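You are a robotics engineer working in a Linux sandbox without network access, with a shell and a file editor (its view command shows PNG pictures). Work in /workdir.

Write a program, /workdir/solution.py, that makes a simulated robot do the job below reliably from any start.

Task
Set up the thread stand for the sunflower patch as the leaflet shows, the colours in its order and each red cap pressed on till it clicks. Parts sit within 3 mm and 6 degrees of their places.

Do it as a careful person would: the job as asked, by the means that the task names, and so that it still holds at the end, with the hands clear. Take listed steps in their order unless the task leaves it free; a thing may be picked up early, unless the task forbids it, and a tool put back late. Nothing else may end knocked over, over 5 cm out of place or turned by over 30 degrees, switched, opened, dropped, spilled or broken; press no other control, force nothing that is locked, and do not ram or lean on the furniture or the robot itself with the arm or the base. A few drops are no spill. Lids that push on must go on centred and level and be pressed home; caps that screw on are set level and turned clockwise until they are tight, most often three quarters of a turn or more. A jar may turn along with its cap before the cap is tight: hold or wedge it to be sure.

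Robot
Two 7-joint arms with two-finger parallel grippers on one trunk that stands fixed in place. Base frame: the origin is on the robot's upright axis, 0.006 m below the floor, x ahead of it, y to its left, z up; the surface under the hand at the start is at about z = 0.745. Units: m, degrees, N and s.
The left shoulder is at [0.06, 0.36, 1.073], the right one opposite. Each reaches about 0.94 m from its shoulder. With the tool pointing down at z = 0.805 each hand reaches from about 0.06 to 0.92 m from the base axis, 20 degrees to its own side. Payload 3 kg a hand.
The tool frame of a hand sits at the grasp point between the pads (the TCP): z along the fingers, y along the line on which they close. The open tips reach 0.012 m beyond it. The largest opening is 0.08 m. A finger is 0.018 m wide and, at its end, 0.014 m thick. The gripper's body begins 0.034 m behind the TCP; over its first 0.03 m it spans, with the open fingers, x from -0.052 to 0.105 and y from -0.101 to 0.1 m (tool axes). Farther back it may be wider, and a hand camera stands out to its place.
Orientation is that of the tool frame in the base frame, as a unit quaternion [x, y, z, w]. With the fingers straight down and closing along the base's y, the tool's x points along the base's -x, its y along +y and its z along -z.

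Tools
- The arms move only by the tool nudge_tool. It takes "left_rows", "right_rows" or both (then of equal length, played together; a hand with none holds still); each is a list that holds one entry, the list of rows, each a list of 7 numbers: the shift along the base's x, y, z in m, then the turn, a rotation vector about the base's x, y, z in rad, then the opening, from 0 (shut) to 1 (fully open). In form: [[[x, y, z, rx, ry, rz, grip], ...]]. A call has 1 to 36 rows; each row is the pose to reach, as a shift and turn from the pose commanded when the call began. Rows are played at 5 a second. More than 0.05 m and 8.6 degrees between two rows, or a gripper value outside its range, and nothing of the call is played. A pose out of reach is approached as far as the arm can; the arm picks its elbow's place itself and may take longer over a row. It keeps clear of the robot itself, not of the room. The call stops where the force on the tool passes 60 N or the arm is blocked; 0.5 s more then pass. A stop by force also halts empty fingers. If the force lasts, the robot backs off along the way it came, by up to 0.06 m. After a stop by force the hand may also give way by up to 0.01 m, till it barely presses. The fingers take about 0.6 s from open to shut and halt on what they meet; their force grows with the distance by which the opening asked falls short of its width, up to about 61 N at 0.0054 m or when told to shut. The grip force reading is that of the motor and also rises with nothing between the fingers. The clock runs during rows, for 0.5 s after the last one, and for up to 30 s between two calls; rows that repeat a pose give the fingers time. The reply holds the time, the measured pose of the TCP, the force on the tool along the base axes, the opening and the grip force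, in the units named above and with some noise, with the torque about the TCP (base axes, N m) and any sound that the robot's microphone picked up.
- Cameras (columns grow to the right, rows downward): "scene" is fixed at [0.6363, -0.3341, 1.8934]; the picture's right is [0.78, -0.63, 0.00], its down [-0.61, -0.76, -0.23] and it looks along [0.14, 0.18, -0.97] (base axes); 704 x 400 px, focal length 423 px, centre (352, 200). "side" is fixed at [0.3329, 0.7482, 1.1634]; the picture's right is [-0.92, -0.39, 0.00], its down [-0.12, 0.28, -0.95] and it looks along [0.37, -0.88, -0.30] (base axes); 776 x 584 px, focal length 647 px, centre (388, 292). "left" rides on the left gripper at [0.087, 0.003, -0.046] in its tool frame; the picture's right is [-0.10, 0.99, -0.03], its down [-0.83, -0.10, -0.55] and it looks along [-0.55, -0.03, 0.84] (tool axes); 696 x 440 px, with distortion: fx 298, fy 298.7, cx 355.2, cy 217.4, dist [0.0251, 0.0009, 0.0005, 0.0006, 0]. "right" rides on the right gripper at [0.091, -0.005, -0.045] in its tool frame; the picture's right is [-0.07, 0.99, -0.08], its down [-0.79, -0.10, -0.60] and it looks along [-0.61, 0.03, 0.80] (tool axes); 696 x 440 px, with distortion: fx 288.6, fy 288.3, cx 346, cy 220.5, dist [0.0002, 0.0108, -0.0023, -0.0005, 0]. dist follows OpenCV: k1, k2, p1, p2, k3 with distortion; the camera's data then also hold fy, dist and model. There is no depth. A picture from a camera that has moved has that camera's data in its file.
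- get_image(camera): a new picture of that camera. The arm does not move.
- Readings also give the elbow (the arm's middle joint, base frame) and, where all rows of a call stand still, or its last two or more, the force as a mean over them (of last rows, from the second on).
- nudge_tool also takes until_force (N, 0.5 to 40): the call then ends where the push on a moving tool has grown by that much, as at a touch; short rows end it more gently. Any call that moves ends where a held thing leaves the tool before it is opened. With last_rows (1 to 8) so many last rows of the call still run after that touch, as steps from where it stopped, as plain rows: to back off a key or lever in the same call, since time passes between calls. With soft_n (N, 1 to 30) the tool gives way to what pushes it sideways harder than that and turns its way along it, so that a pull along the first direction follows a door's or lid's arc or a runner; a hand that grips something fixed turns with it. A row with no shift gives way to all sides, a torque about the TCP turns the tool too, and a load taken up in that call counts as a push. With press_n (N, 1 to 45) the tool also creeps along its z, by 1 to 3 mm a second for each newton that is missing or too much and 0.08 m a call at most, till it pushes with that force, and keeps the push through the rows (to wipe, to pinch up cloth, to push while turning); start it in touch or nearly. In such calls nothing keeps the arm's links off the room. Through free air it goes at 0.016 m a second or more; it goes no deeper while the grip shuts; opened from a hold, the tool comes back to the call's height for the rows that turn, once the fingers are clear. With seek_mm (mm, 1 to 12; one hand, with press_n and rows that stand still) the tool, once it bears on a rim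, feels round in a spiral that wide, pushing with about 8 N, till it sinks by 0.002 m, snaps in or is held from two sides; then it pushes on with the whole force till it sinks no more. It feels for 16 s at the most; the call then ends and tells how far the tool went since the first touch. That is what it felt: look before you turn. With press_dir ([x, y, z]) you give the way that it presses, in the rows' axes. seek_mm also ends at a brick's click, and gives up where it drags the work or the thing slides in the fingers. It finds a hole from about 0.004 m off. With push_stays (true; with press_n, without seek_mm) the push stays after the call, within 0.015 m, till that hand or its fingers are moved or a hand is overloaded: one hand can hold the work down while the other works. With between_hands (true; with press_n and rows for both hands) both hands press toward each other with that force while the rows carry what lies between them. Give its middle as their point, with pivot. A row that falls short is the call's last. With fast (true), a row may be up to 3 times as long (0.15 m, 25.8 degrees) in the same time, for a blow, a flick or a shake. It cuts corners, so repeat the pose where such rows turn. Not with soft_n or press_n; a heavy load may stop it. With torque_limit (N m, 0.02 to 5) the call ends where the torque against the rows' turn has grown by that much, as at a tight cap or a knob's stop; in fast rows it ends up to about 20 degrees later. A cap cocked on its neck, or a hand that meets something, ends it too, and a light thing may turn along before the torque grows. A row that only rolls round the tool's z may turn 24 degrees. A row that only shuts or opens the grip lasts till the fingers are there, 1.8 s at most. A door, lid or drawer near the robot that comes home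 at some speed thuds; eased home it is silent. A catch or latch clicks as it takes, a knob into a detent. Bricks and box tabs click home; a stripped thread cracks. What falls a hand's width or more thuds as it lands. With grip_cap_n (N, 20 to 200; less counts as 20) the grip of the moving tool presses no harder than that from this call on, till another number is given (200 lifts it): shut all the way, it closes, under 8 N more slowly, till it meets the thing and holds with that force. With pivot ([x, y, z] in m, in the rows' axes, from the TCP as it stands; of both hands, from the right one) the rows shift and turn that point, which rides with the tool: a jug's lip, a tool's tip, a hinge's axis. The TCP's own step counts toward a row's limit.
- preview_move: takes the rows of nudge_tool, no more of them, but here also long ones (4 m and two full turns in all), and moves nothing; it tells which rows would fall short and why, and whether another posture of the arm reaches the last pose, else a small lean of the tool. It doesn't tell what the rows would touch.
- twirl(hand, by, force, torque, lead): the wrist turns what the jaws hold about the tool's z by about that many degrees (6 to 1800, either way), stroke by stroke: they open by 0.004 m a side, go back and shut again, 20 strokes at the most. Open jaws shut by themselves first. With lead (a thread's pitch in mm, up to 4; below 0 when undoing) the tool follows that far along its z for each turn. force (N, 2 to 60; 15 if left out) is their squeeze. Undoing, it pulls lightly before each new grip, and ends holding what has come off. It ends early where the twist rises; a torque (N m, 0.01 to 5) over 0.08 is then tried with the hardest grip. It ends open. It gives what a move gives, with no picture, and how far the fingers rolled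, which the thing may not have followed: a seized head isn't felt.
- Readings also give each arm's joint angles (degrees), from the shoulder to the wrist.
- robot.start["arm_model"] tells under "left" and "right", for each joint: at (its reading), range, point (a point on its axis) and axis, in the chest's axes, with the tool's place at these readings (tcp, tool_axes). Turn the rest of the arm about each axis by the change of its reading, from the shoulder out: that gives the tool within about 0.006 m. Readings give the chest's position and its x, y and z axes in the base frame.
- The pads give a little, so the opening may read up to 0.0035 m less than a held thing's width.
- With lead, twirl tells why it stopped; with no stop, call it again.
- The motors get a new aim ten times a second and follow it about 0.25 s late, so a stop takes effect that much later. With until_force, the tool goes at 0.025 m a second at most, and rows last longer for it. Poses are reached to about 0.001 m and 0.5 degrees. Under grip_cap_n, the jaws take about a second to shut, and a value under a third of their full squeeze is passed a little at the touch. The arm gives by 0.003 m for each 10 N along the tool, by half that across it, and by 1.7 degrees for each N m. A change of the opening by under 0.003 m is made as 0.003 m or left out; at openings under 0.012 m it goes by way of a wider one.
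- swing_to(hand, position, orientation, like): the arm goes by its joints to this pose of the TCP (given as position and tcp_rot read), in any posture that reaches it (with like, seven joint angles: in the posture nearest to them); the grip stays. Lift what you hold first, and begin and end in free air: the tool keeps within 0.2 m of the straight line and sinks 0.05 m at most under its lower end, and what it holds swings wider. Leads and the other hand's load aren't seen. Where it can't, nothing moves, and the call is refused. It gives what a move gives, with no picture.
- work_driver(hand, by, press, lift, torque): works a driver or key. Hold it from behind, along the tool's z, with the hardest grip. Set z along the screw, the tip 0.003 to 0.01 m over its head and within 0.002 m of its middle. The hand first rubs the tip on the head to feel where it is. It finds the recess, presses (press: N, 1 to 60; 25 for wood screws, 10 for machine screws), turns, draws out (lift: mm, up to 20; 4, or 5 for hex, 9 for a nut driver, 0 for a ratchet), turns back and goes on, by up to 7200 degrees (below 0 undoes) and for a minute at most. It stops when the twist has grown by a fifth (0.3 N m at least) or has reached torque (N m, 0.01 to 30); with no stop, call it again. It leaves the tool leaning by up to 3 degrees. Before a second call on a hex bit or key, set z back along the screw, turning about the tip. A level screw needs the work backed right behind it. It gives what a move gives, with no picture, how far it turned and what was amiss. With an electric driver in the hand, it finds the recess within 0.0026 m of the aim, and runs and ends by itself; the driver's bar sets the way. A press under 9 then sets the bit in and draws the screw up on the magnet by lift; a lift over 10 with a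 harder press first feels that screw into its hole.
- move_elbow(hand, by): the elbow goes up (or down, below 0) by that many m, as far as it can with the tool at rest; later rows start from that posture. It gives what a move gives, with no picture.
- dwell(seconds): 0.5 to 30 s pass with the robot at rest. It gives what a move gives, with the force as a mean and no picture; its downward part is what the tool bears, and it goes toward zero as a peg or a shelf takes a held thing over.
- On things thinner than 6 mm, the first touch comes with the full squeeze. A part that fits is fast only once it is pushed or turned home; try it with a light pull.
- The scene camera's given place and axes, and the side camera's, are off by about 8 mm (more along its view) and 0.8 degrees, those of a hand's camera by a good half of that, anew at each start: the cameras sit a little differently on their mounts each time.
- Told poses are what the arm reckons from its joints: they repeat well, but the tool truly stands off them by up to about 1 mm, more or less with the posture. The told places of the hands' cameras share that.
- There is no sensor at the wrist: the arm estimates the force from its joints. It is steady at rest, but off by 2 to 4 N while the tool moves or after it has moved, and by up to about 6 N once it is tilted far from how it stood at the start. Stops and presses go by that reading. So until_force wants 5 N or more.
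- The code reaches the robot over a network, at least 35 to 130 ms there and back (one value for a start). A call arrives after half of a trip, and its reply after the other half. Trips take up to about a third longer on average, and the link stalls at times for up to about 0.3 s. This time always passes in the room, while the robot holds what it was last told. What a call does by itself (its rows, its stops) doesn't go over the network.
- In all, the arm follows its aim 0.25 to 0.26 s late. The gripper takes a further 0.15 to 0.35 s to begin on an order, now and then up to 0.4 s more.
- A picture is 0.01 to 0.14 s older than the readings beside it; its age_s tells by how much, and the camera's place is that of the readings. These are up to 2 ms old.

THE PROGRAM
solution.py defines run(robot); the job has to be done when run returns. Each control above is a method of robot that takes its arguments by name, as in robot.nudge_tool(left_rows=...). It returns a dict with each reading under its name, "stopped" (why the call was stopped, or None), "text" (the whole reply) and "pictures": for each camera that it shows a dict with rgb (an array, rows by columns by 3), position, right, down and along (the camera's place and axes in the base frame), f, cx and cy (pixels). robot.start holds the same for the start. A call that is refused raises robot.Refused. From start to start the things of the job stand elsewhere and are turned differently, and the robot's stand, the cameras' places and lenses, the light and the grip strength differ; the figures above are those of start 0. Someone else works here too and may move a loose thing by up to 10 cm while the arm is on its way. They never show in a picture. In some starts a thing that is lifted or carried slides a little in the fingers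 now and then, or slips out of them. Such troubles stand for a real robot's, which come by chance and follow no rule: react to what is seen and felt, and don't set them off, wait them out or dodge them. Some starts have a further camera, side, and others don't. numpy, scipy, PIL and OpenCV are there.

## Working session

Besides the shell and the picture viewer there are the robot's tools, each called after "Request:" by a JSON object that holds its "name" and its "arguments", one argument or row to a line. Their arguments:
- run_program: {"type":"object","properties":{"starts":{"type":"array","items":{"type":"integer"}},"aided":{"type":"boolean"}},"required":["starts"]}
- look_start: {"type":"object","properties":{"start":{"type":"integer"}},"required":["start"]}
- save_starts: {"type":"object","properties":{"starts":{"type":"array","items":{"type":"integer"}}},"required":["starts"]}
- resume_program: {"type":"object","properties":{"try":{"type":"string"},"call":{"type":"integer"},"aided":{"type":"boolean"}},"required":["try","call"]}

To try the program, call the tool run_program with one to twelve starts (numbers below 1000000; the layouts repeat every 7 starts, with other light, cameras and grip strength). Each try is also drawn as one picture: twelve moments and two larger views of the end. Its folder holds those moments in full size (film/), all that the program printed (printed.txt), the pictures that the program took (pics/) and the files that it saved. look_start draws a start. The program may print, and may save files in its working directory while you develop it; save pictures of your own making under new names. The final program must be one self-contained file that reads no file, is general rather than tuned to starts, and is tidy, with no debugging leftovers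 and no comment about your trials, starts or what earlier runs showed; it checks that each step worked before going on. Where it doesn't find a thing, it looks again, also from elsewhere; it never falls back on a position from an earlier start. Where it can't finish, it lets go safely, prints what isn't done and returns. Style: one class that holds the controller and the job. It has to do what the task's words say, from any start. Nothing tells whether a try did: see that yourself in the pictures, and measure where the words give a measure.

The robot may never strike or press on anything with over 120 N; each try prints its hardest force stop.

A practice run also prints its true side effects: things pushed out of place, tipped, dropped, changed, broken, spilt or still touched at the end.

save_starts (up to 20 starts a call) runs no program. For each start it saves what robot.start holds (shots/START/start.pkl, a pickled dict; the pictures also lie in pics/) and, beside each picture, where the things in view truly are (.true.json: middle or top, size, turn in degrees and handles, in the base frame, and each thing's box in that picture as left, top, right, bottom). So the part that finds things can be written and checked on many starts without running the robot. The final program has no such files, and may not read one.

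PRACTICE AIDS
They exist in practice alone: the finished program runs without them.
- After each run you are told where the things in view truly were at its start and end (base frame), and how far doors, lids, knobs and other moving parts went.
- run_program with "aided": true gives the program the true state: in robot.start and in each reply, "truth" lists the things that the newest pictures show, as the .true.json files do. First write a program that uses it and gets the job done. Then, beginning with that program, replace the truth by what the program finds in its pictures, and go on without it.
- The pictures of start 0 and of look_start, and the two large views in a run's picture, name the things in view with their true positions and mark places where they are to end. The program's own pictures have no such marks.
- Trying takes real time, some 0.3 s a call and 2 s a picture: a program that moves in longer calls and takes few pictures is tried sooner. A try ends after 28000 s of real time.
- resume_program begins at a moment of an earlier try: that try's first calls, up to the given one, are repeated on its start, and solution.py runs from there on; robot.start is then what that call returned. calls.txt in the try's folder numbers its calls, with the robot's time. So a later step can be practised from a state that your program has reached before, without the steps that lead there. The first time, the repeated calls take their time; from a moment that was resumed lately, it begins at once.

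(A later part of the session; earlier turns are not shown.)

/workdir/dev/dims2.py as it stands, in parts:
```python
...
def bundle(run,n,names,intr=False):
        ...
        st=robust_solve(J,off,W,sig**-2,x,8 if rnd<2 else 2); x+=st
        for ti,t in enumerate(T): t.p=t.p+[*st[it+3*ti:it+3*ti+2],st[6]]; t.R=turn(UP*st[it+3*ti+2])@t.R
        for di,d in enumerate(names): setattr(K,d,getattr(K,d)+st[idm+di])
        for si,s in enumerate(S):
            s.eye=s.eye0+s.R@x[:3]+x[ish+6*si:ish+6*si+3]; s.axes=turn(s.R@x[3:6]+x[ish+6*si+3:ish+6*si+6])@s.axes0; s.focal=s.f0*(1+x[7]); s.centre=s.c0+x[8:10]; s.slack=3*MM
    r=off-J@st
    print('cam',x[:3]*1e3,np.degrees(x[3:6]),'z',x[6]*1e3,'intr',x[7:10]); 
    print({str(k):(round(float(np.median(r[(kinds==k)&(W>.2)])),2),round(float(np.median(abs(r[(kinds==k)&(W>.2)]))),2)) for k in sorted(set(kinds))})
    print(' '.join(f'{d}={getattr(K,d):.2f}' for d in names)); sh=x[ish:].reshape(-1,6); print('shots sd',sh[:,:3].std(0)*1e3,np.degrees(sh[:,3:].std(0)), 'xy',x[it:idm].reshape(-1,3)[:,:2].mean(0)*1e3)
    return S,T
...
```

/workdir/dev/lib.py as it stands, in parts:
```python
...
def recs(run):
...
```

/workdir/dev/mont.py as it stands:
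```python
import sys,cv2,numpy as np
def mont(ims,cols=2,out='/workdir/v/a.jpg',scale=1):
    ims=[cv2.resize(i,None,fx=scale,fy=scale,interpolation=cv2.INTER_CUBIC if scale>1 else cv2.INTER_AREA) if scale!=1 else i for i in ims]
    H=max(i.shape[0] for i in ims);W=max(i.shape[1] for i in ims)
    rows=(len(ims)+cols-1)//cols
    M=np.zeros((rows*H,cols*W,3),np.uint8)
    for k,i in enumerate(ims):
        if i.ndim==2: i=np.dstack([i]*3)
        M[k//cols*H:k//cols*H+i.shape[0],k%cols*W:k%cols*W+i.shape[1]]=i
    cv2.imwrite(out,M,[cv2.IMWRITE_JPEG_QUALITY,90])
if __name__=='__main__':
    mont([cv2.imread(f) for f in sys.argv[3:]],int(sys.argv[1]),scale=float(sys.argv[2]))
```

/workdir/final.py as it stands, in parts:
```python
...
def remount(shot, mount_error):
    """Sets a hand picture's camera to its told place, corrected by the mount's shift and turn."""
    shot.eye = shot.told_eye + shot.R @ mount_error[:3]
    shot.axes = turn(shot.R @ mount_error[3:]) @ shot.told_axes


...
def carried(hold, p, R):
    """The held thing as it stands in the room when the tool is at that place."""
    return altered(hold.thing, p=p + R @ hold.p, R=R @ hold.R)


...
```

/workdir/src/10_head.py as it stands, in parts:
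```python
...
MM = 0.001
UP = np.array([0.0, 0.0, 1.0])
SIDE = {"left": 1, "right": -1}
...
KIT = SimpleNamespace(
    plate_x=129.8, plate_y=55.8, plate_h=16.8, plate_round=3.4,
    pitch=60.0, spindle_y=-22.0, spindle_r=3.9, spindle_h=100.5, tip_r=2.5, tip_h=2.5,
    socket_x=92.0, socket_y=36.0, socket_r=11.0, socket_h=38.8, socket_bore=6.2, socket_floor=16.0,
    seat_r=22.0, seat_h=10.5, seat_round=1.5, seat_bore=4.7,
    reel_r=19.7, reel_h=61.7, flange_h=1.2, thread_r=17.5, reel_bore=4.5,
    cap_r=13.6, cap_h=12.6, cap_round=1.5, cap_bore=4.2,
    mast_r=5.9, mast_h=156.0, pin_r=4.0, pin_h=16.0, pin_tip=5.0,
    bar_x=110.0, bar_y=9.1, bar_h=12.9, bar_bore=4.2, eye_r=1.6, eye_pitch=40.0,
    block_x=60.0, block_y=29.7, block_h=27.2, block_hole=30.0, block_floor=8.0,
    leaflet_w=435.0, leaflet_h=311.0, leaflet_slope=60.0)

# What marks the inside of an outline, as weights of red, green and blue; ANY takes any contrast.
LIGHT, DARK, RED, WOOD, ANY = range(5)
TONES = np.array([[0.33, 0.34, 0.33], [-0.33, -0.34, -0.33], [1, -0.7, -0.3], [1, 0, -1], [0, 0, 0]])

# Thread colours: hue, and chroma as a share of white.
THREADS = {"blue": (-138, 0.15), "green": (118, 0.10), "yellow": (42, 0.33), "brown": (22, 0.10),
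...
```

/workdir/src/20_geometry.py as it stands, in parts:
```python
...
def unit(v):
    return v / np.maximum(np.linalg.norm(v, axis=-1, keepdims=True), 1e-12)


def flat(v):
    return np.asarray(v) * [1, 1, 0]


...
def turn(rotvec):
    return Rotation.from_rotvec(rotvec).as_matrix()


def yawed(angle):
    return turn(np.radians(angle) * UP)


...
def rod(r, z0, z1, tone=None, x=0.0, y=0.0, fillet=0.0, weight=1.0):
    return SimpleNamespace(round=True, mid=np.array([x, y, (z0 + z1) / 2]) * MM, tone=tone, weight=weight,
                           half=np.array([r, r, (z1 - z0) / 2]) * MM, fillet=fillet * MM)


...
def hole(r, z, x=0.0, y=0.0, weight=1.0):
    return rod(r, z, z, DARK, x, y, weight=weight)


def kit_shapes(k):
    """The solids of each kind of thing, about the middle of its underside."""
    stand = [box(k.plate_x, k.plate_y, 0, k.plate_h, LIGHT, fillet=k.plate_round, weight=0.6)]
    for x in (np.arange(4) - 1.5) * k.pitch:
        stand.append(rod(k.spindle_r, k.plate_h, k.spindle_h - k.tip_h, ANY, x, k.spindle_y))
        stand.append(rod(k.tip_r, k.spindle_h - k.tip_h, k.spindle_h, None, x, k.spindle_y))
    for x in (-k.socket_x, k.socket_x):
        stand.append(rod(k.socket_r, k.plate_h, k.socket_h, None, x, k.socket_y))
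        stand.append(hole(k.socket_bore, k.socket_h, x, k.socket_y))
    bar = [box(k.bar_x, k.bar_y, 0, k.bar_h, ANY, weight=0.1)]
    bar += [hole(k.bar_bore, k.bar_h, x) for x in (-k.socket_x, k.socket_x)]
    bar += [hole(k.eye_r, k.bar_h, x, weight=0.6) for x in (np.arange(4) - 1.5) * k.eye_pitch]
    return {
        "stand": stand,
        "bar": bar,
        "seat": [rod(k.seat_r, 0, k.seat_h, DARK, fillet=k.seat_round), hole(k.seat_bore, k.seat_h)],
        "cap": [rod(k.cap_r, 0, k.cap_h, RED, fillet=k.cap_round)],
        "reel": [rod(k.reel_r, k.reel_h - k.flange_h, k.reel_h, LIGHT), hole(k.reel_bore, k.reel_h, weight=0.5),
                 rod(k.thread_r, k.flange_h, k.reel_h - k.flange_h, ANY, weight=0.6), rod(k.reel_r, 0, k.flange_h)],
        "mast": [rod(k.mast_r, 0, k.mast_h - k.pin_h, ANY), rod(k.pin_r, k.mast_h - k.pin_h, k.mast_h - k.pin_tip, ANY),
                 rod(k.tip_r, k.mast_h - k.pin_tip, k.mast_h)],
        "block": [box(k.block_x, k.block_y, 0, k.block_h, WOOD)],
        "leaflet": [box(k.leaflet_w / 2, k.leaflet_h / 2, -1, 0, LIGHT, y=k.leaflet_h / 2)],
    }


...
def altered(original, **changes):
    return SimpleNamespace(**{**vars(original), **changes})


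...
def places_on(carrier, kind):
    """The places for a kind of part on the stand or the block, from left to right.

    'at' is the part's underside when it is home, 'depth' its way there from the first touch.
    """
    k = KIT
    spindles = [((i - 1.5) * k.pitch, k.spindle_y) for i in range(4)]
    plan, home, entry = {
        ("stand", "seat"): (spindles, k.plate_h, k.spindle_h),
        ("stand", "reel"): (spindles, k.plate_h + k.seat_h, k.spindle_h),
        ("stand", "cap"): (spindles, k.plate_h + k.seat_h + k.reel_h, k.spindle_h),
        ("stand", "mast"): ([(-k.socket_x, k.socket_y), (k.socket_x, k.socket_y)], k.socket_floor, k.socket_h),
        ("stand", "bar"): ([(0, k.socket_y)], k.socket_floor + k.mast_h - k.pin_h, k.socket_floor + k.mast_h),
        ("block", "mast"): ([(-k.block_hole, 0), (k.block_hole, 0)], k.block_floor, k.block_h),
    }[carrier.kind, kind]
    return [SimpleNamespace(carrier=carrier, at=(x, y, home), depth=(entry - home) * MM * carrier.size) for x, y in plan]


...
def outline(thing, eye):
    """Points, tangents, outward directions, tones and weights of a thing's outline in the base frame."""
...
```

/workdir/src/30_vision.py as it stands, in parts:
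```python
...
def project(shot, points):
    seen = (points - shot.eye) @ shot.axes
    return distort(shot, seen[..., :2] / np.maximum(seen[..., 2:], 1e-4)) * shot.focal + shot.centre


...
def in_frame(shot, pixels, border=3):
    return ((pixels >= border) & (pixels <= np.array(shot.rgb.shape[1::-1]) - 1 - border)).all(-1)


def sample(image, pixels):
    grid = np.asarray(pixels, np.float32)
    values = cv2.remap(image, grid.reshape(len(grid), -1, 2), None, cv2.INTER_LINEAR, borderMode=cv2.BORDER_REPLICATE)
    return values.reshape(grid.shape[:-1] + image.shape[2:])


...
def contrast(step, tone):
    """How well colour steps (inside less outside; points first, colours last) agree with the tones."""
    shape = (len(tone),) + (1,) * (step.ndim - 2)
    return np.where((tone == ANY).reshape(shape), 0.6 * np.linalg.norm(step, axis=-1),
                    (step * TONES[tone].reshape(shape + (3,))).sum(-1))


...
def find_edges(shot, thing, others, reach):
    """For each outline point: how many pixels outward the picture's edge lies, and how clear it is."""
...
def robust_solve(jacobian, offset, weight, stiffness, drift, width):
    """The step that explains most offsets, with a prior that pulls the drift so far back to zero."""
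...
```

View /workdir/v/a.jpg

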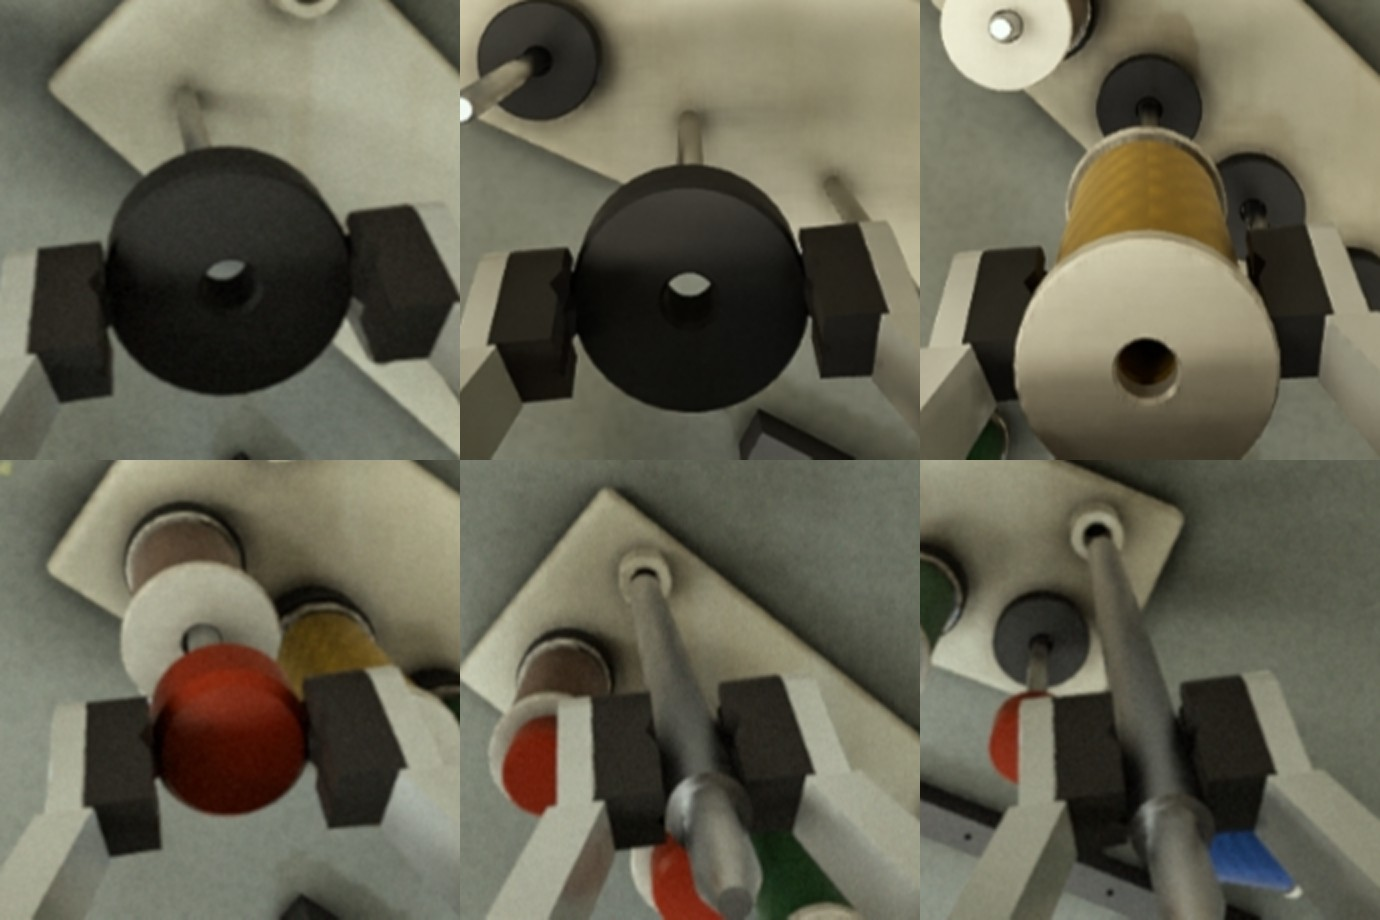

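```bash
cd /workdir && grep stock runs/005_start0/log.txt | sed -n '7,12p;19,24p' | cut -c1-220; grep "heard\|reach" runs/005_start0/log.txt | sed 's/ -> .*q\[[-0-9, ]*\]//' | cut -c1-260
python3 - <<'E'
s=open('/workdir/src/20_geometry.py').read()
old=s[s.index('        "seat": [rod'):s.index('        "mast": [rod')]
s=s.replace(old,'''        "seat": [rod(k.seat_r, 0, k.seat_h, DARK, fillet=k.seat_round), hole(k.seat_bore, k.seat_h, weight=0.3)],
        "cap": [rod(k.cap_r, 0, k.cap_h, RED, fillet=k.cap_round)],
        "reel": [rod(k.reel_r, k.reel_h - k.flange_h, k.reel_h, LIGHT), hole(k.reel_bore, k.reel_h, weight=0.3),
                 rod(k.thread_r, k.flange_h, k.reel_h - k.flange_h, VIVID, weight=0.6),
                 rod(k.reel_r, 0, k.flange_h, LIGHT, weight=0.6)],
''')
open('/workdir/src/20_geometry.py','w').write(s)
s=open('/workdir/src/10_head.py').read()
old=s[s.index("# What marks"):s.index("# Thread colours")]
s=s.replace(old,'''# What marks the inside of an outline, as weights of red, green, blue and chroma; ANY takes any contrast.
LIGHT, DARK, RED, WOOD, VIVID, ANY = range(6)
TONES = np.array([[0.33, 0.34, 0.33, 0], [-0.33, -0.34, -0.33, 0], [1, -0.7, -0.3, 0], [1, 0, -1, 0],
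                  [0, 0, 0, 1], [0, 0, 0, 0]])

''').replace("flange_h=1.2","flange_h=2.5").replace("reel_bore=4.5","reel_bore=5.0").replace("seat_round=1.5","seat_round=0.5").replace("cap_round=1.5","cap_round=0.5").replace("seat_h=10.5","seat_h=11.0")
open('/workdir/src/10_head.py','w').write(s)
E
cat > dev/prof.py <<'E'
import sys; sys.path.insert(0,'dev')
from lib import *
R={r.n:r for r in recs('005_start0')}
for n in (96,108,125,138):
    r=R[n]; s=r.shot; arm=[a for a in r.arms if a.hand==s.hand][0]; t=carried(arm.held,s.p,s.R)
    raw=cv2.imread(r.file)[:,:,::-1].astype(np.float32)
    d=unit(flat(s.eye-t.p))
    print(n,'radial profile on bottom flange top')
    rr=np.arange(13,24.1,.75)
    for ang in (0,50):
        P=t.p+(rr[:,None]*(yawed(ang)@d)+2.5*UP)*MM*t.size
        c=sample(raw,project(s,P)); print('  ',ang,' '.join('%.1f:%d/%d'%(a,v.mean(),v.max()-v.min()) for a,v in zip(rr,c)))
E
python3 dev/prof.py
```

```text
[5] stock stand [(([ 0.8  , -0.059]), (0.99))]
[5] stock block [(([ 0.873, -0.39 ]), (0.93))]
[5] stock reel [(([0.791, 0.295]), (0.93)), (([0.627, 0.026]), (0.92)), (([0.828, 0.133]), (0.95)), (([0.892, 0.263]), (0.88)), (([0.897, 0.197]), (0.89)), (([0.704, 0.261]), (0.95))]
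[6] stock seat [(([ 0.691, -0.262]), (1.0)), (([ 0.646, -0.367]), (1.0)), (([ 0.585, -0.315]), (0.97))]
[6] stock cap [(([ 0.796, -0.259]), (1.0)), (([ 0.772, -0.3  ]), (0.9)), (([ 0.729, -0.485]), (0.84)), (([ 0.732, -0.394]), (0.79))]
[6] stock bar [(([ 0.605, -0.114]), (0.98))]
[15] stock stand [(([ 0.801, -0.059]), (0.99))]
[15] stock block [(([ 0.873, -0.39 ]), (0.93))]
[16] stock reel [(([0.703, 0.261]), (0.97)), (([0.79 , 0.296]), (0.94)), (([0.891, 0.263]), (0.88)), (([0.897, 0.197]), (0.89)), (([0.828, 0.133]), (0.95)), (([0.627, 0.026]), (0.94))]
[17] stock seat [(([ 0.691, -0.262]), (1.0)), (([ 0.646, -0.367]), (1.0)), (([ 0.585, -0.315]), (1.0)), (([ 0.525, -0.392]), (1.0))]
[17] stock cap [(([ 0.729, -0.486]), (1.0)), (([ 0.773, -0.3  ]), (1.0)), (([ 0.796, -0.259]), (1.0)), (([ 0.732, -0.394]), (1.0))]
[18] stock bar [(([ 0.606, -0.114]), (0.98))]
  #29 nudge r t=74.3 n=16 d=[ 113.9  334.1 -171.5]   ['right hand out of reach, approached as far as the arm can: row 10 (row 10: the arm is stretched; short by 0.017 m and 2.0 degrees)']
  #163 nudge r t=383.6 n=8 d=[0. 0. 0.] {'press_n': 30, 'press_dir': [0, 0, -1]}  ['heard: snap']
  #176 nudge r t=410.3 n=8 d=[0. 0. 0.] {'press_n': 30, 'press_dir': [0, 0, -1]}  ['heard: snap']
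  #189 nudge r t=437.2 n=8 d=[0. 0. 0.] {'press_n': 30, 'press_dir': [0, 0, -1]}  ['heard: snap']
96 radial profile on bottom flange top
   0 13.0:55/36 13.8:56/36 14.5:56/37 15.2:57/36 16.0:56/31 16.8:55/26 17.5:57/27 18.2:70/33 19.0:120/39 19.8:118/37 20.5:93/32 21.2:87/27 22.0:75/23 22.8:58/20 23.5:43/14
   50 13.0:62/39 13.8:62/39 14.5:64/39 15.2:67/39 16.0:69/39 16.8:75/36 17.5:66/29 18.2:67/27 19.0:116/37 19.8:152/43 20.5:173/39 21.2:174/38 22.0:174/37 22.8:176/37 23.5:177/37
108 radial profile on bottom flange top
   0 13.0:92/91 13.8:88/89 14.5:91/90 15.2:94/91 16.0:96/81 16.8:83/52 17.5:79/34 18.2:96/34 19.0:144/39 19.8:125/37 20.5:72/28 21.2:58/22 22.0:51/17 22.8:39/14 23.5:27/10
   50 13.0:113/103 13.8:111/101 14.5:112/97 15.2:116/96 16.0:112/94 16.8:119/88 17.5:116/66 18.2:107/43 19.0:113/36 19.8:146/36 20.5:128/29 21.2:82/18 22.0:83/13 22.8:84/13 23.5:83/13
125 radial profile on bottom flange top
   0 13.0:50/28 13.8:48/27 14.5:54/23 15.2:85/19 16.0:99/21 16.8:114/23 17.5:154/24 18.2:152/26 19.0:140/25 19.8:107/20 20.5:89/18 21.2:90/18 22.0:93/19 22.8:96/22 23.5:95/21
   50 13.0:65/29 13.8:68/30 14.5:73/28 15.2:71/27 16.0:72/26 16.8:87/20 17.5:91/20 18.2:120/22 19.0:160/22 19.8:154/19 20.5:118/15 21.2:113/11 22.0:110/14 22.8:111/11 23.5:110/10
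138 radial profile on bottom flange top
   0 13.0:78/11 13.8:78/11 14.5:79/12 15.2:78/10 16.0:76/5 16.8:95/9 17.5:113/24 18.2:119/32 19.0:143/33 19.8:75/22 20.5:10/9 21.2:11/4 22.0:7/4 22.8:20/5 23.5:43/7
   50 13.0:97/19 13.8:97/17 14.5:100/17 15.2:101/16 16.0:103/16 16.8:104/15 17.5:105/9 18.2:108/5 19.0:108/21 19.8:123/29 20.5:173/34 21.2:156/31 22.0:152/30 22.8:152/30 23.5:154/30
```

```bash
cd /workdir && python3 - <<'E'
s=open('/workdir/src/20_geometry.py').read()
s=s.replace('''rod(k.thread_r, k.flange_h, k.reel_h - k.flange_h, VIVID, weight=0.6),
                 rod(k.reel_r, 0, k.flange_h, LIGHT, weight=0.6)],''','''rod(k.thread_r, k.flange_h, k.reel_h - k.flange_h), rod(k.reel_r, 0, k.flange_h, LIGHT, weight=0.5)],''')
open('/workdir/src/20_geometry.py','w').write(s)
s=open('/workdir/src/10_head.py').read()
old=s[s.index("# What marks"):s.index("# Thread colours")]
s=s.replace(old,'''# What marks the inside of an outline, as weights of red, green and blue; ANY takes any contrast.
LIGHT, DARK, RED, WOOD, ANY = range(5)
TONES = np.array([[0.33, 0.34, 0.33], [-0.33, -0.34, -0.33], [1, -0.7, -0.3], [1, 0, -1], [0, 0, 0]])

''').replace("thread_r=17.5","thread_r=17.0")
open('/workdir/src/10_head.py','w').write(s)
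E
cat > dev/dims3.py <<'E'
import sys; sys.path.insert(0,'dev')
from lib import *
from scipy.spatial import cKDTree
def obs(run,kind):
    out=[]
    for r in recs(run):
        if not r.calibrated or not any(t.kind=='leaflet' for t in r.things): continue
        s=r.shot; arm=[a for a in r.arms if a.hand==s.hand][0]
        T=[carried(arm.held,s.p,s.R) if arm.held and t is arm.held.thing else t for t in r.things]
        for t,t0 in zip(T,r.things):
            if t.kind==kind and np.linalg.norm(t.p-s.eye)<0.3:
                held=t is not t0
                out.append(SimpleNamespace(s=s,t=t,O=[o for o in T if o is not t],held=held,n=r.n,hand=s.hand,mounted=t.place is not None))
    return out
def solve(O,names):
    K=SimpleNamespace(**vars(KIT)); nd=len(names); N=nd+3+6*len(O); x=np.zeros(N)
    sig=np.r_[[2.]*nd,[1e-3]*3,np.concatenate([[2e-3,2e-3,4e-4,.005,.005,.02] for o in O])]
    for reach in (4,3,2.5,2,2,1.5,1.5):
        sh=kit_shapes(K); pert=[kit_shapes(altered(K,**{d:getattr(K,d)+1e-4})) for d in names]
        rows=[];off=[];W=[]
        for i,o in enumerate(O):
            o.t.shape=sh[o.t.kind]; e=find_edges(o.s,o.t,o.O,reach)
            if not e or e.share<0.3: continue
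            J=np.zeros((len(e.points),N)); g=e.slope; k=nd+3+6*i
            J[:,k:k+3]=g; J[:,k+3:k+6]=np.cross(e.points-o.t.p,g); J[:,nd+(0 if o.held else 1+o.mounted)]=g[:,2]
            for di,ps in enumerate(pert):
                P=outline(altered(o.t,shape=ps[o.t.kind]),o.s.eye)[0]; d,j=cKDTree(P).query(e.points)
                J[:,di]=np.where(d<1e-6,((P[j]-e.points)*g).sum(1)/1e-4,0)
            rows.append(J);off.append(e.offset);W.append(e.clear*e.weight)
        J=np.vstack(rows);off=np.concatenate(off);W=np.concatenate(W)
        st=robust_solve(J,off,W*4,sig**-2,x,2); x+=st
        for di,d in enumerate(names): setattr(K,d,getattr(K,d)+st[di])
        for i,o in enumerate(O):
            k=nd+3+6*i; o.t=altered(o.t,p=o.t.p+st[k:k+3]+st[nd+(0 if o.held else 1+o.mounted)]*UP,R=turn(st[k+3:k+6])@o.t.R)
    r=off-J@st
    print(O[0].t.kind,len(O),' '.join(f'{d}={getattr(K,d):.2f}' for d in names),'dz held/table/mounted',x[nd:nd+3]*1e3,'res',np.median(abs(r[W>.2])).round(2))
if __name__=='__main__':
  for kind,names in dict(seat='seat_r seat_h seat_bore',cap='cap_r cap_h',reel='reel_r reel_h flange_h reel_bore',mast='mast_r mast_h pin_r pin_h',bar='bar_x bar_y bar_h bar_bore eye_r eye_pitch socket_x',stand='plate_x plate_y plate_h plate_round pitch spindle_y spindle_r spindle_h socket_x socket_y socket_h socket_bore').items():
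    solve(obs(sys.argv[1],kind),names.split())
E
python3 dev/dims3.py 005_start0; python3 - <<'E'
import sys; sys.path.insert(0,'/workdir/dev')
from lib import *
R=recs('005_start0')
for t in R[-1].truth+R[-3].truth: print(t['name'],t['size'],t['foot_top_z'],t['tilt'])
E
```

```text
seat 130 seat_r=22.12 seat_h=9.30 seat_bore=5.06 dz held/table/mounted [-0.3706 -0.1153  0.6106] res 0.12
cap 74 cap_r=13.67 cap_h=10.80 dz held/table/mounted [0.3961 0.5763 3.1681] res 0.14
reel 117 reel_r=19.87 reel_h=60.55 flange_h=3.02 reel_bore=4.57 dz held/table/mounted [0.8961 0.416  2.4383] res 0.19
mast 25 mast_r=5.80 mast_h=155.46 pin_r=3.99 pin_h=15.17 dz held/table/mounted [ 0.4452  0.     -0.3045] res 0.26
bar 8 bar_x=109.67 bar_y=9.05 bar_h=12.97 bar_bore=4.00 eye_r=1.62 eye_pitch=39.90 socket_x=91.72 dz held/table/mounted [-0.4024 -0.2911  0.    ] res 0.13
stand 34 plate_x=130.49 plate_y=56.03 plate_h=15.93 plate_round=2.56 pitch=60.45 spindle_y=-22.15 spindle_r=4.00 spindle_h=99.98 socket_x=92.58 socket_y=36.20 socket_h=38.22 socket_bore=6.22 dz held/table/mounted [ 0.     -0.3349  0.    ] res 0.13
thread stand base [0.249, 0.107, 0.096] [0.746, 0.842] 0
reel seat [0.042, 0.042, 0.011] [0.763, 0.773] 0
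brown embroidery reel [0.038, 0.036, 0.059] [0.773, 0.833] 0
reel seat [0.042, 0.042, 0.011] [0.763, 0.773] 0
yellow embroidery reel [0.038, 0.036, 0.059] [0.773, 0.833] 0
reel seat [0.042, 0.042, 0.011] [0.763, 0.773] 0
green embroidery reel [0.038, 0.036, 0.059] [0.773, 0.833] 0
reel seat [0.042, 0.042, 0.011] [0.763, 0.773] 0
blue embroidery reel [0.038, 0.036, 0.059] [0.74, 0.787] 90
guide mast [0.011, 0.011, 0.149] [0.763, 0.912] 0
guide mast [0.011, 0.011, 0.149] [0.763, 0.912] 0
thread guide bar [0.21, 0.017, 0.012] [0.933, 0.945] 0
reel cap [0.027, 0.027, 0.012] [0.833, 0.846] 0
reel cap [0.027, 0.027, 0.012] [0.833, 0.846] 0
reel cap [0.027, 0.027, 0.012] [0.833, 0.846] 0
reel cap [0.027, 0.027, 0.012] [0.834, 0.847] 0
thread stand base [0.249, 0.107, 0.096] [0.746, 0.842] 0
reel seat [0.042, 0.042, 0.011] [0.763, 0.773] 0
brown embroidery reel [0.038, 0.036, 0.059] [0.773, 0.833] 0
reel seat [0.042, 0.042, 0.011] [0.763, 0.773] 0
yellow embroidery reel [0.038, 0.036, 0.059] [0.773, 0.833] 0
reel seat [0.042, 0.042, 0.011] [0.763, 0.773] 0
green embroidery reel [0.038, 0.036, 0.059] [0.773, 0.833] 0
reel seat [0.042, 0.042, 0.011] [0.763, 0.773] 0
blue embroidery reel [0.038, 0.036, 0.059] [0.74, 0.787] 90
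guide mast [0.011, 0.011, 0.149] [0.763, 0.912] 0
guide mast [0.011, 0.011, 0.149] [0.763, 0.912] 0
thread guide bar [0.21, 0.017, 0.012] [0.746, 0.758] 0
reel cap [0.027, 0.027, 0.012] [0.833, 0.846] 0
reel cap [0.027, 0.027, 0.012] [0.833, 0.846] 0
reel cap [0.027, 0.027, 0.012] [0.833, 0.846] 0
reel cap [0.027, 0.027, 0.012] [0.834, 0.847] 0
```

```bash
cd /workdir && python3 - <<'E'
s=open('/workdir/src/10_head.py').read()
old=s[s.index("    plate_x="):s.index("    block_x=")]
s=s.replace(old,'''    plate_x=130.0, plate_y=56.0, plate_h=18.0, plate_round=3.4,
    pitch=60.0, spindle_y=-22.0, spindle_r=4.0, spindle_h=101.0, tip_r=2.5, tip_h=2.5,
    socket_x=92.0, socket_y=36.0, socket_r=11.0, socket_h=40.0, socket_bore=6.2,
    seat_r=22.0, seat_h=11.0, seat_round=1.0, seat_bore=5.0,
    reel_r=20.0, reel_h=62.0, flange_h=3.0, flange_round=0.5, thread_r=17.0, reel_bore=4.6,
    cap_r=14.0, cap_h=13.0, cap_round=1.0, cap_bore=4.2,
    mast_r=6.0, mast_h=156.0, pin_r=4.0, pin_h=16.0, pin_tip=5.0,
    bar_x=110.0, bar_y=9.0, bar_h=13.0, bar_bore=4.2, eye_r=1.6, eye_pitch=40.0,
''')
open('/workdir/src/10_head.py','w').write(s)
s=open('/workdir/src/20_geometry.py').read()
s=s.replace("k.socket_floor","k.plate_h")
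old=s[s.index('        "reel": [rod'):s.index('        "mast": [rod')]
s=s.replace(old,'''        "reel": [rod(k.reel_r, k.reel_h - k.flange_h, k.reel_h, LIGHT, fillet=k.flange_round),
                 rod(k.reel_r, 0, k.flange_h, LIGHT, fillet=k.flange_round, weight=0.5),
                 rod(k.thread_r, k.flange_h, k.reel_h - k.flange_h), hole(k.reel_bore, k.reel_h, weight=0.3)],
''')
open('/workdir/src/20_geometry.py','w').write(s)
E
cat > dev/dims4.py <<'E'
import sys; sys.path.insert(0,'dev')
from lib import *
from scipy.spatial import cKDTree
def solve(run,names,bias,z0,s0,nmax=999):
    R=recs(run); first=next(r for r in R if any(t.kind=='leaflet' for t in r.things))
    R=R[:nmax]
    K=SimpleNamespace(**vars(KIT)); keys={}; obs=[]
    for si,r in enumerate(R):
        s=r.shot; s.slack=2*MM
        T=r.things if r.n>=first.n else first.things
        arm=[a for a in r.arms if a.hand==s.hand][0]
        TT=[carried(arm.held,s.p,s.R) if arm.held and t is arm.held.thing else t for t in T]
        for j,(t,tt) in enumerate(zip(T,TT)):
            if t is not tt or t.kind=='leaflet': continue
            key=(j,t.place and t.place.carrier.kind)
            if key not in keys:
                zz=z0+(places_on(t.place.carrier,t.kind)[0].at[2]*s0*MM+(.4*MM if t.kind=='cap' else 0) if t.place else 0)
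                keys[key]=altered(t,p=np.array([*t.p[:2],zz]),size=s0,idx=len(keys))
            obs.append((si,s,keys[key],[o for o in TT if o is not t]))
    me={h:first.mount_errors[h].copy() for h in SIDE}
    nd=len(names); iD=14; iB=iD+nd; iT=iB+1; iS=iT+3*len(keys); N=iS+6*len(R)
    sig=np.r_[([5e-3]*3+[.01]*3)*2,.01,.02,[2.]*nd,1 if bias else 1e-6,[.003,.003,.03]*len(keys),([3e-4]*3+[5e-4]*3)*len(R)]; x=np.zeros(N)
    for reach in (3,2.5,2,2,1.5):
        for si,r in enumerate(R):
            s=r.shot; remount(s,me[s.hand]); s.eye=s.eye+x[iS+6*si:][:3]; s.axes=turn(x[iS+6*si+3:][:3])@s.axes
        sh=kit_shapes(K); pert=[kit_shapes(altered(K,**{d:getattr(K,d)+1e-4})) for d in names]
        rows=[];off=[];W=[];kinds=[]
        for si,s,t,O in obs:
            t.shape=sh[t.kind]
            if not in_frame(s,project(s,t.p),-100): continue
            e=find_edges(s,t,O,reach)
            if not e or e.share<0.3: continue
            J=np.zeros((len(e.points),N)); g=e.slope; k=6*list(SIDE).index(s.hand)
            J[:,k:k+3]=-g@s.R; J[:,k+3:k+6]=-np.cross(e.points-s.eye,g)@s.R; J[:,12]=g[:,2]; J[:,13]=((e.points-[*t.p[:2],z0])*g).sum(1)
            k=iT+3*t.idx; J[:,k:k+2]=g[:,:2]; J[:,k+2]=np.cross(e.points-t.p,g)[:,2]
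            k=iS+6*si; J[:,k:k+3]=-g; J[:,k+3:k+6]=-np.cross(e.points-s.eye,g)
            q=e.pixels+e.offset[:,None]*e.normal; a=sample(s.rgb,q-2*e.normal).mean(1); b=sample(s.rgb,q+2*e.normal).mean(1)
            J[:,iB]=(a-b)/(a+b+1)
            for di,ps in enumerate(pert):
                if any(abs(u.half-v.half).max()+abs(u.mid-v.mid).max()+abs(u.fillet-v.fillet)>0 for u,v in zip(ps[t.kind],t.shape)):
                    P=outline(altered(t,shape=ps[t.kind]),s.eye)[0]; d,j=cKDTree(P).query(e.points)
                    J[:,iD+di]=np.where(d<1e-6,((P[j]-e.points)*g).sum(1)/1e-4,0)
            rows.append(J);off.append(e.offset-J[:,iB]*x[iB]);W.append(e.clear*e.weight); kinds+=[t.kind+str(a) for a in e.tone]
        J=np.vstack(rows);off=np.concatenate(off);W=np.concatenate(W);kinds=np.array(kinds)
        st=robust_solve(J,off,W,sig**-2,x,2); x+=st
        for h,c in zip(SIDE,st[:12].reshape(2,6)): me[h]+=c
        for di,d in enumerate(names): setattr(K,d,getattr(K,d)+st[iD+di])
        for t in keys.values():
            k=iT+3*t.idx; t.p=t.p+[st[k],st[k+1],st[12]+st[13]*(t.p[2]-z0)]; t.R=turn(UP*st[k+2])@t.R; t.size*=1+st[13]
    r=off-J@st
    print('bias',x[iB].round(2),'dz',(x[12]*1e3).round(2),'size%',(x[13]*100).round(2),{h:m[:3]*1e3 for h,m in me.items()})
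    print('  ',{str(k):(round(float(np.median(r[(kinds==k)&(W>.2)])),2),round(float(np.median(abs(r[(kinds==k)&(W>.2)]))),2)) for k in sorted(set(kinds[W>.2]))})
    print('  ',' '.join(f'{d}={getattr(K,d):.2f}' for d in names)); sh=x[iS:].reshape(-1,6); print('   shots sd',sh[:,:3].std(0)*1e3,np.degrees(sh[:,3:].std(0)))
if __name__=='__main__':
    names='plate_round spindle_r socket_h socket_bore seat_round seat_bore flange_round reel_bore cap_round mast_r pin_h bar_bore eye_r block_x block_y block_h'.split()+sys.argv[2:]
    solve('005_start0',names,int(sys.argv[1]),0.7455,0.9562)
E
export OMP_NUM_THREADS=1 OPENBLAS_NUM_THREADS=1; (python3 dev/dims4.py 0 >/tmp/a.txt 2>&1;python3 dev/dims4.py 0 seat_r cap_r reel_r plate_x plate_y >>/tmp/a.txt 2>&1) & (python3 dev/dims4.py 1; python3 dev/dims4.py 1 seat_r cap_r reel_r plate_x plate_y); wait; cat /tmp/a.txt
```

```text
bias 0.1 dz 0.54 size% -0.06 {'left': array([ 8.9794,  2.014 , -9.1134]), 'right': array([-1.0302, -2.9202,  2.4476])}
   {'bar1': (0.03, 0.17), 'block3': (-0.07, 0.34), 'cap2': (-0.13, 0.22), 'mast4': (-0.04, 0.26), 'reel0': (-0.05, 0.26), 'reel1': (-0.05, 0.23), 'seat1': (0.05, 0.17), 'stand0': (-0.12, 0.18), 'stand1': (-0.02, 0.14), 'stand4': (-0.03, 0.24)}
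   plate_round=4.01 spindle_r=3.93 socket_h=39.78 socket_bore=6.20 seat_round=1.42 seat_bore=5.30 flange_round=0.68 reel_bore=4.49 cap_round=2.85 mast_r=5.76 pin_h=15.65 bar_bore=4.04 eye_r=1.76 block_x=59.77 block_y=29.14 block_h=28.06
   shots sd [0.2298 0.1491 0.1493] [0.0107 0.0115 0.0067]
bias 0.45 dz 0.35 size% -0.02 {'left': array([ 8.968 ,  2.0347, -8.9706]), 'right': array([-1.0595, -2.9159,  2.5796])}
   {'bar1': (0.02, 0.15), 'block3': (-0.06, 0.32), 'cap2': (-0.08, 0.2), 'mast4': (-0.04, 0.26), 'reel0': (-0.04, 0.28), 'reel1': (-0.02, 0.16), 'seat1': (0.02, 0.15), 'stand0': (-0.03, 0.13), 'stand1': (-0.02, 0.13), 'stand4': (-0.02, 0.21)}
   plate_round=3.10 spindle_r=3.98 socket_h=39.76 socket_bore=6.34 seat_round=1.67 seat_bore=5.46 flange_round=0.08 reel_bore=4.70 cap_round=2.18 mast_r=5.81 pin_h=15.65 bar_bore=4.31 eye_r=1.89 block_x=59.68 block_y=29.06 block_h=28.17 seat_r=22.21 cap_r=13.76 reel_r=19.75 plate_x=129.59 plate_y=55.57
   shots sd [0.2248 0.1391 0.1459] [0.0098 0.0112 0.0071]
bias 0.0 dz 0.48 size% -0.07 {'left': array([ 8.9601,  2.0279, -9.0825]), 'right': array([-1.0294, -2.8976,  2.4855])}
   {'bar1': (0.02, 0.17), 'block3': (-0.06, 0.33), 'cap2': (-0.14, 0.22), 'mast4': (-0.05, 0.26), 'reel0': (-0.05, 0.26), 'reel1': (-0.07, 0.22), 'seat1': (0.02, 0.16), 'stand0': (-0.1, 0.16), 'stand1': (-0.03, 0.15), 'stand4': (-0.03, 0.25)}
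   plate_round=3.85 spindle_r=3.92 socket_h=39.85 socket_bore=6.16 seat_round=1.53 seat_bore=5.26 flange_round=0.50 reel_bore=4.44 cap_round=2.88 mast_r=5.74 pin_h=15.59 bar_bore=3.95 eye_r=1.72 block_x=59.82 block_y=29.16 block_h=28.02
   shots sd [0.2245 0.144  0.1486] [0.0106 0.0112 0.0066]
bias 0.0 dz 0.36 size% -0.02 {'left': array([ 8.9623,  2.0552, -8.9828]), 'right': array([-1.0517, -2.8755,  2.5817])}
   {'bar1': (0.03, 0.17), 'block3': (-0.06, 0.32), 'cap2': (-0.09, 0.23), 'mast4': (-0.05, 0.25), 'reel0': (-0.02, 0.27), 'reel1': (-0.07, 0.19), 'seat1': (0.0, 0.15), 'stand0': (-0.02, 0.13), 'stand1': (-0.03, 0.14), 'stand4': (-0.04, 0.25)}
   plate_round=3.22 spindle_r=3.92 socket_h=39.82 socket_bore=6.16 seat_round=1.87 seat_bore=5.25 flange_round=-0.03 reel_bore=4.45 cap_round=2.18 mast_r=5.74 pin_h=15.63 bar_bore=3.95 eye_r=1.72 block_x=59.76 block_y=29.13 block_h=28.04 seat_r=22.10 cap_r=13.68 reel_r=19.83 plate_x=129.76 plate_y=55.73
   shots sd [0.2186 0.1368 0.1536] [0.0098 0.011  0.0067]
```

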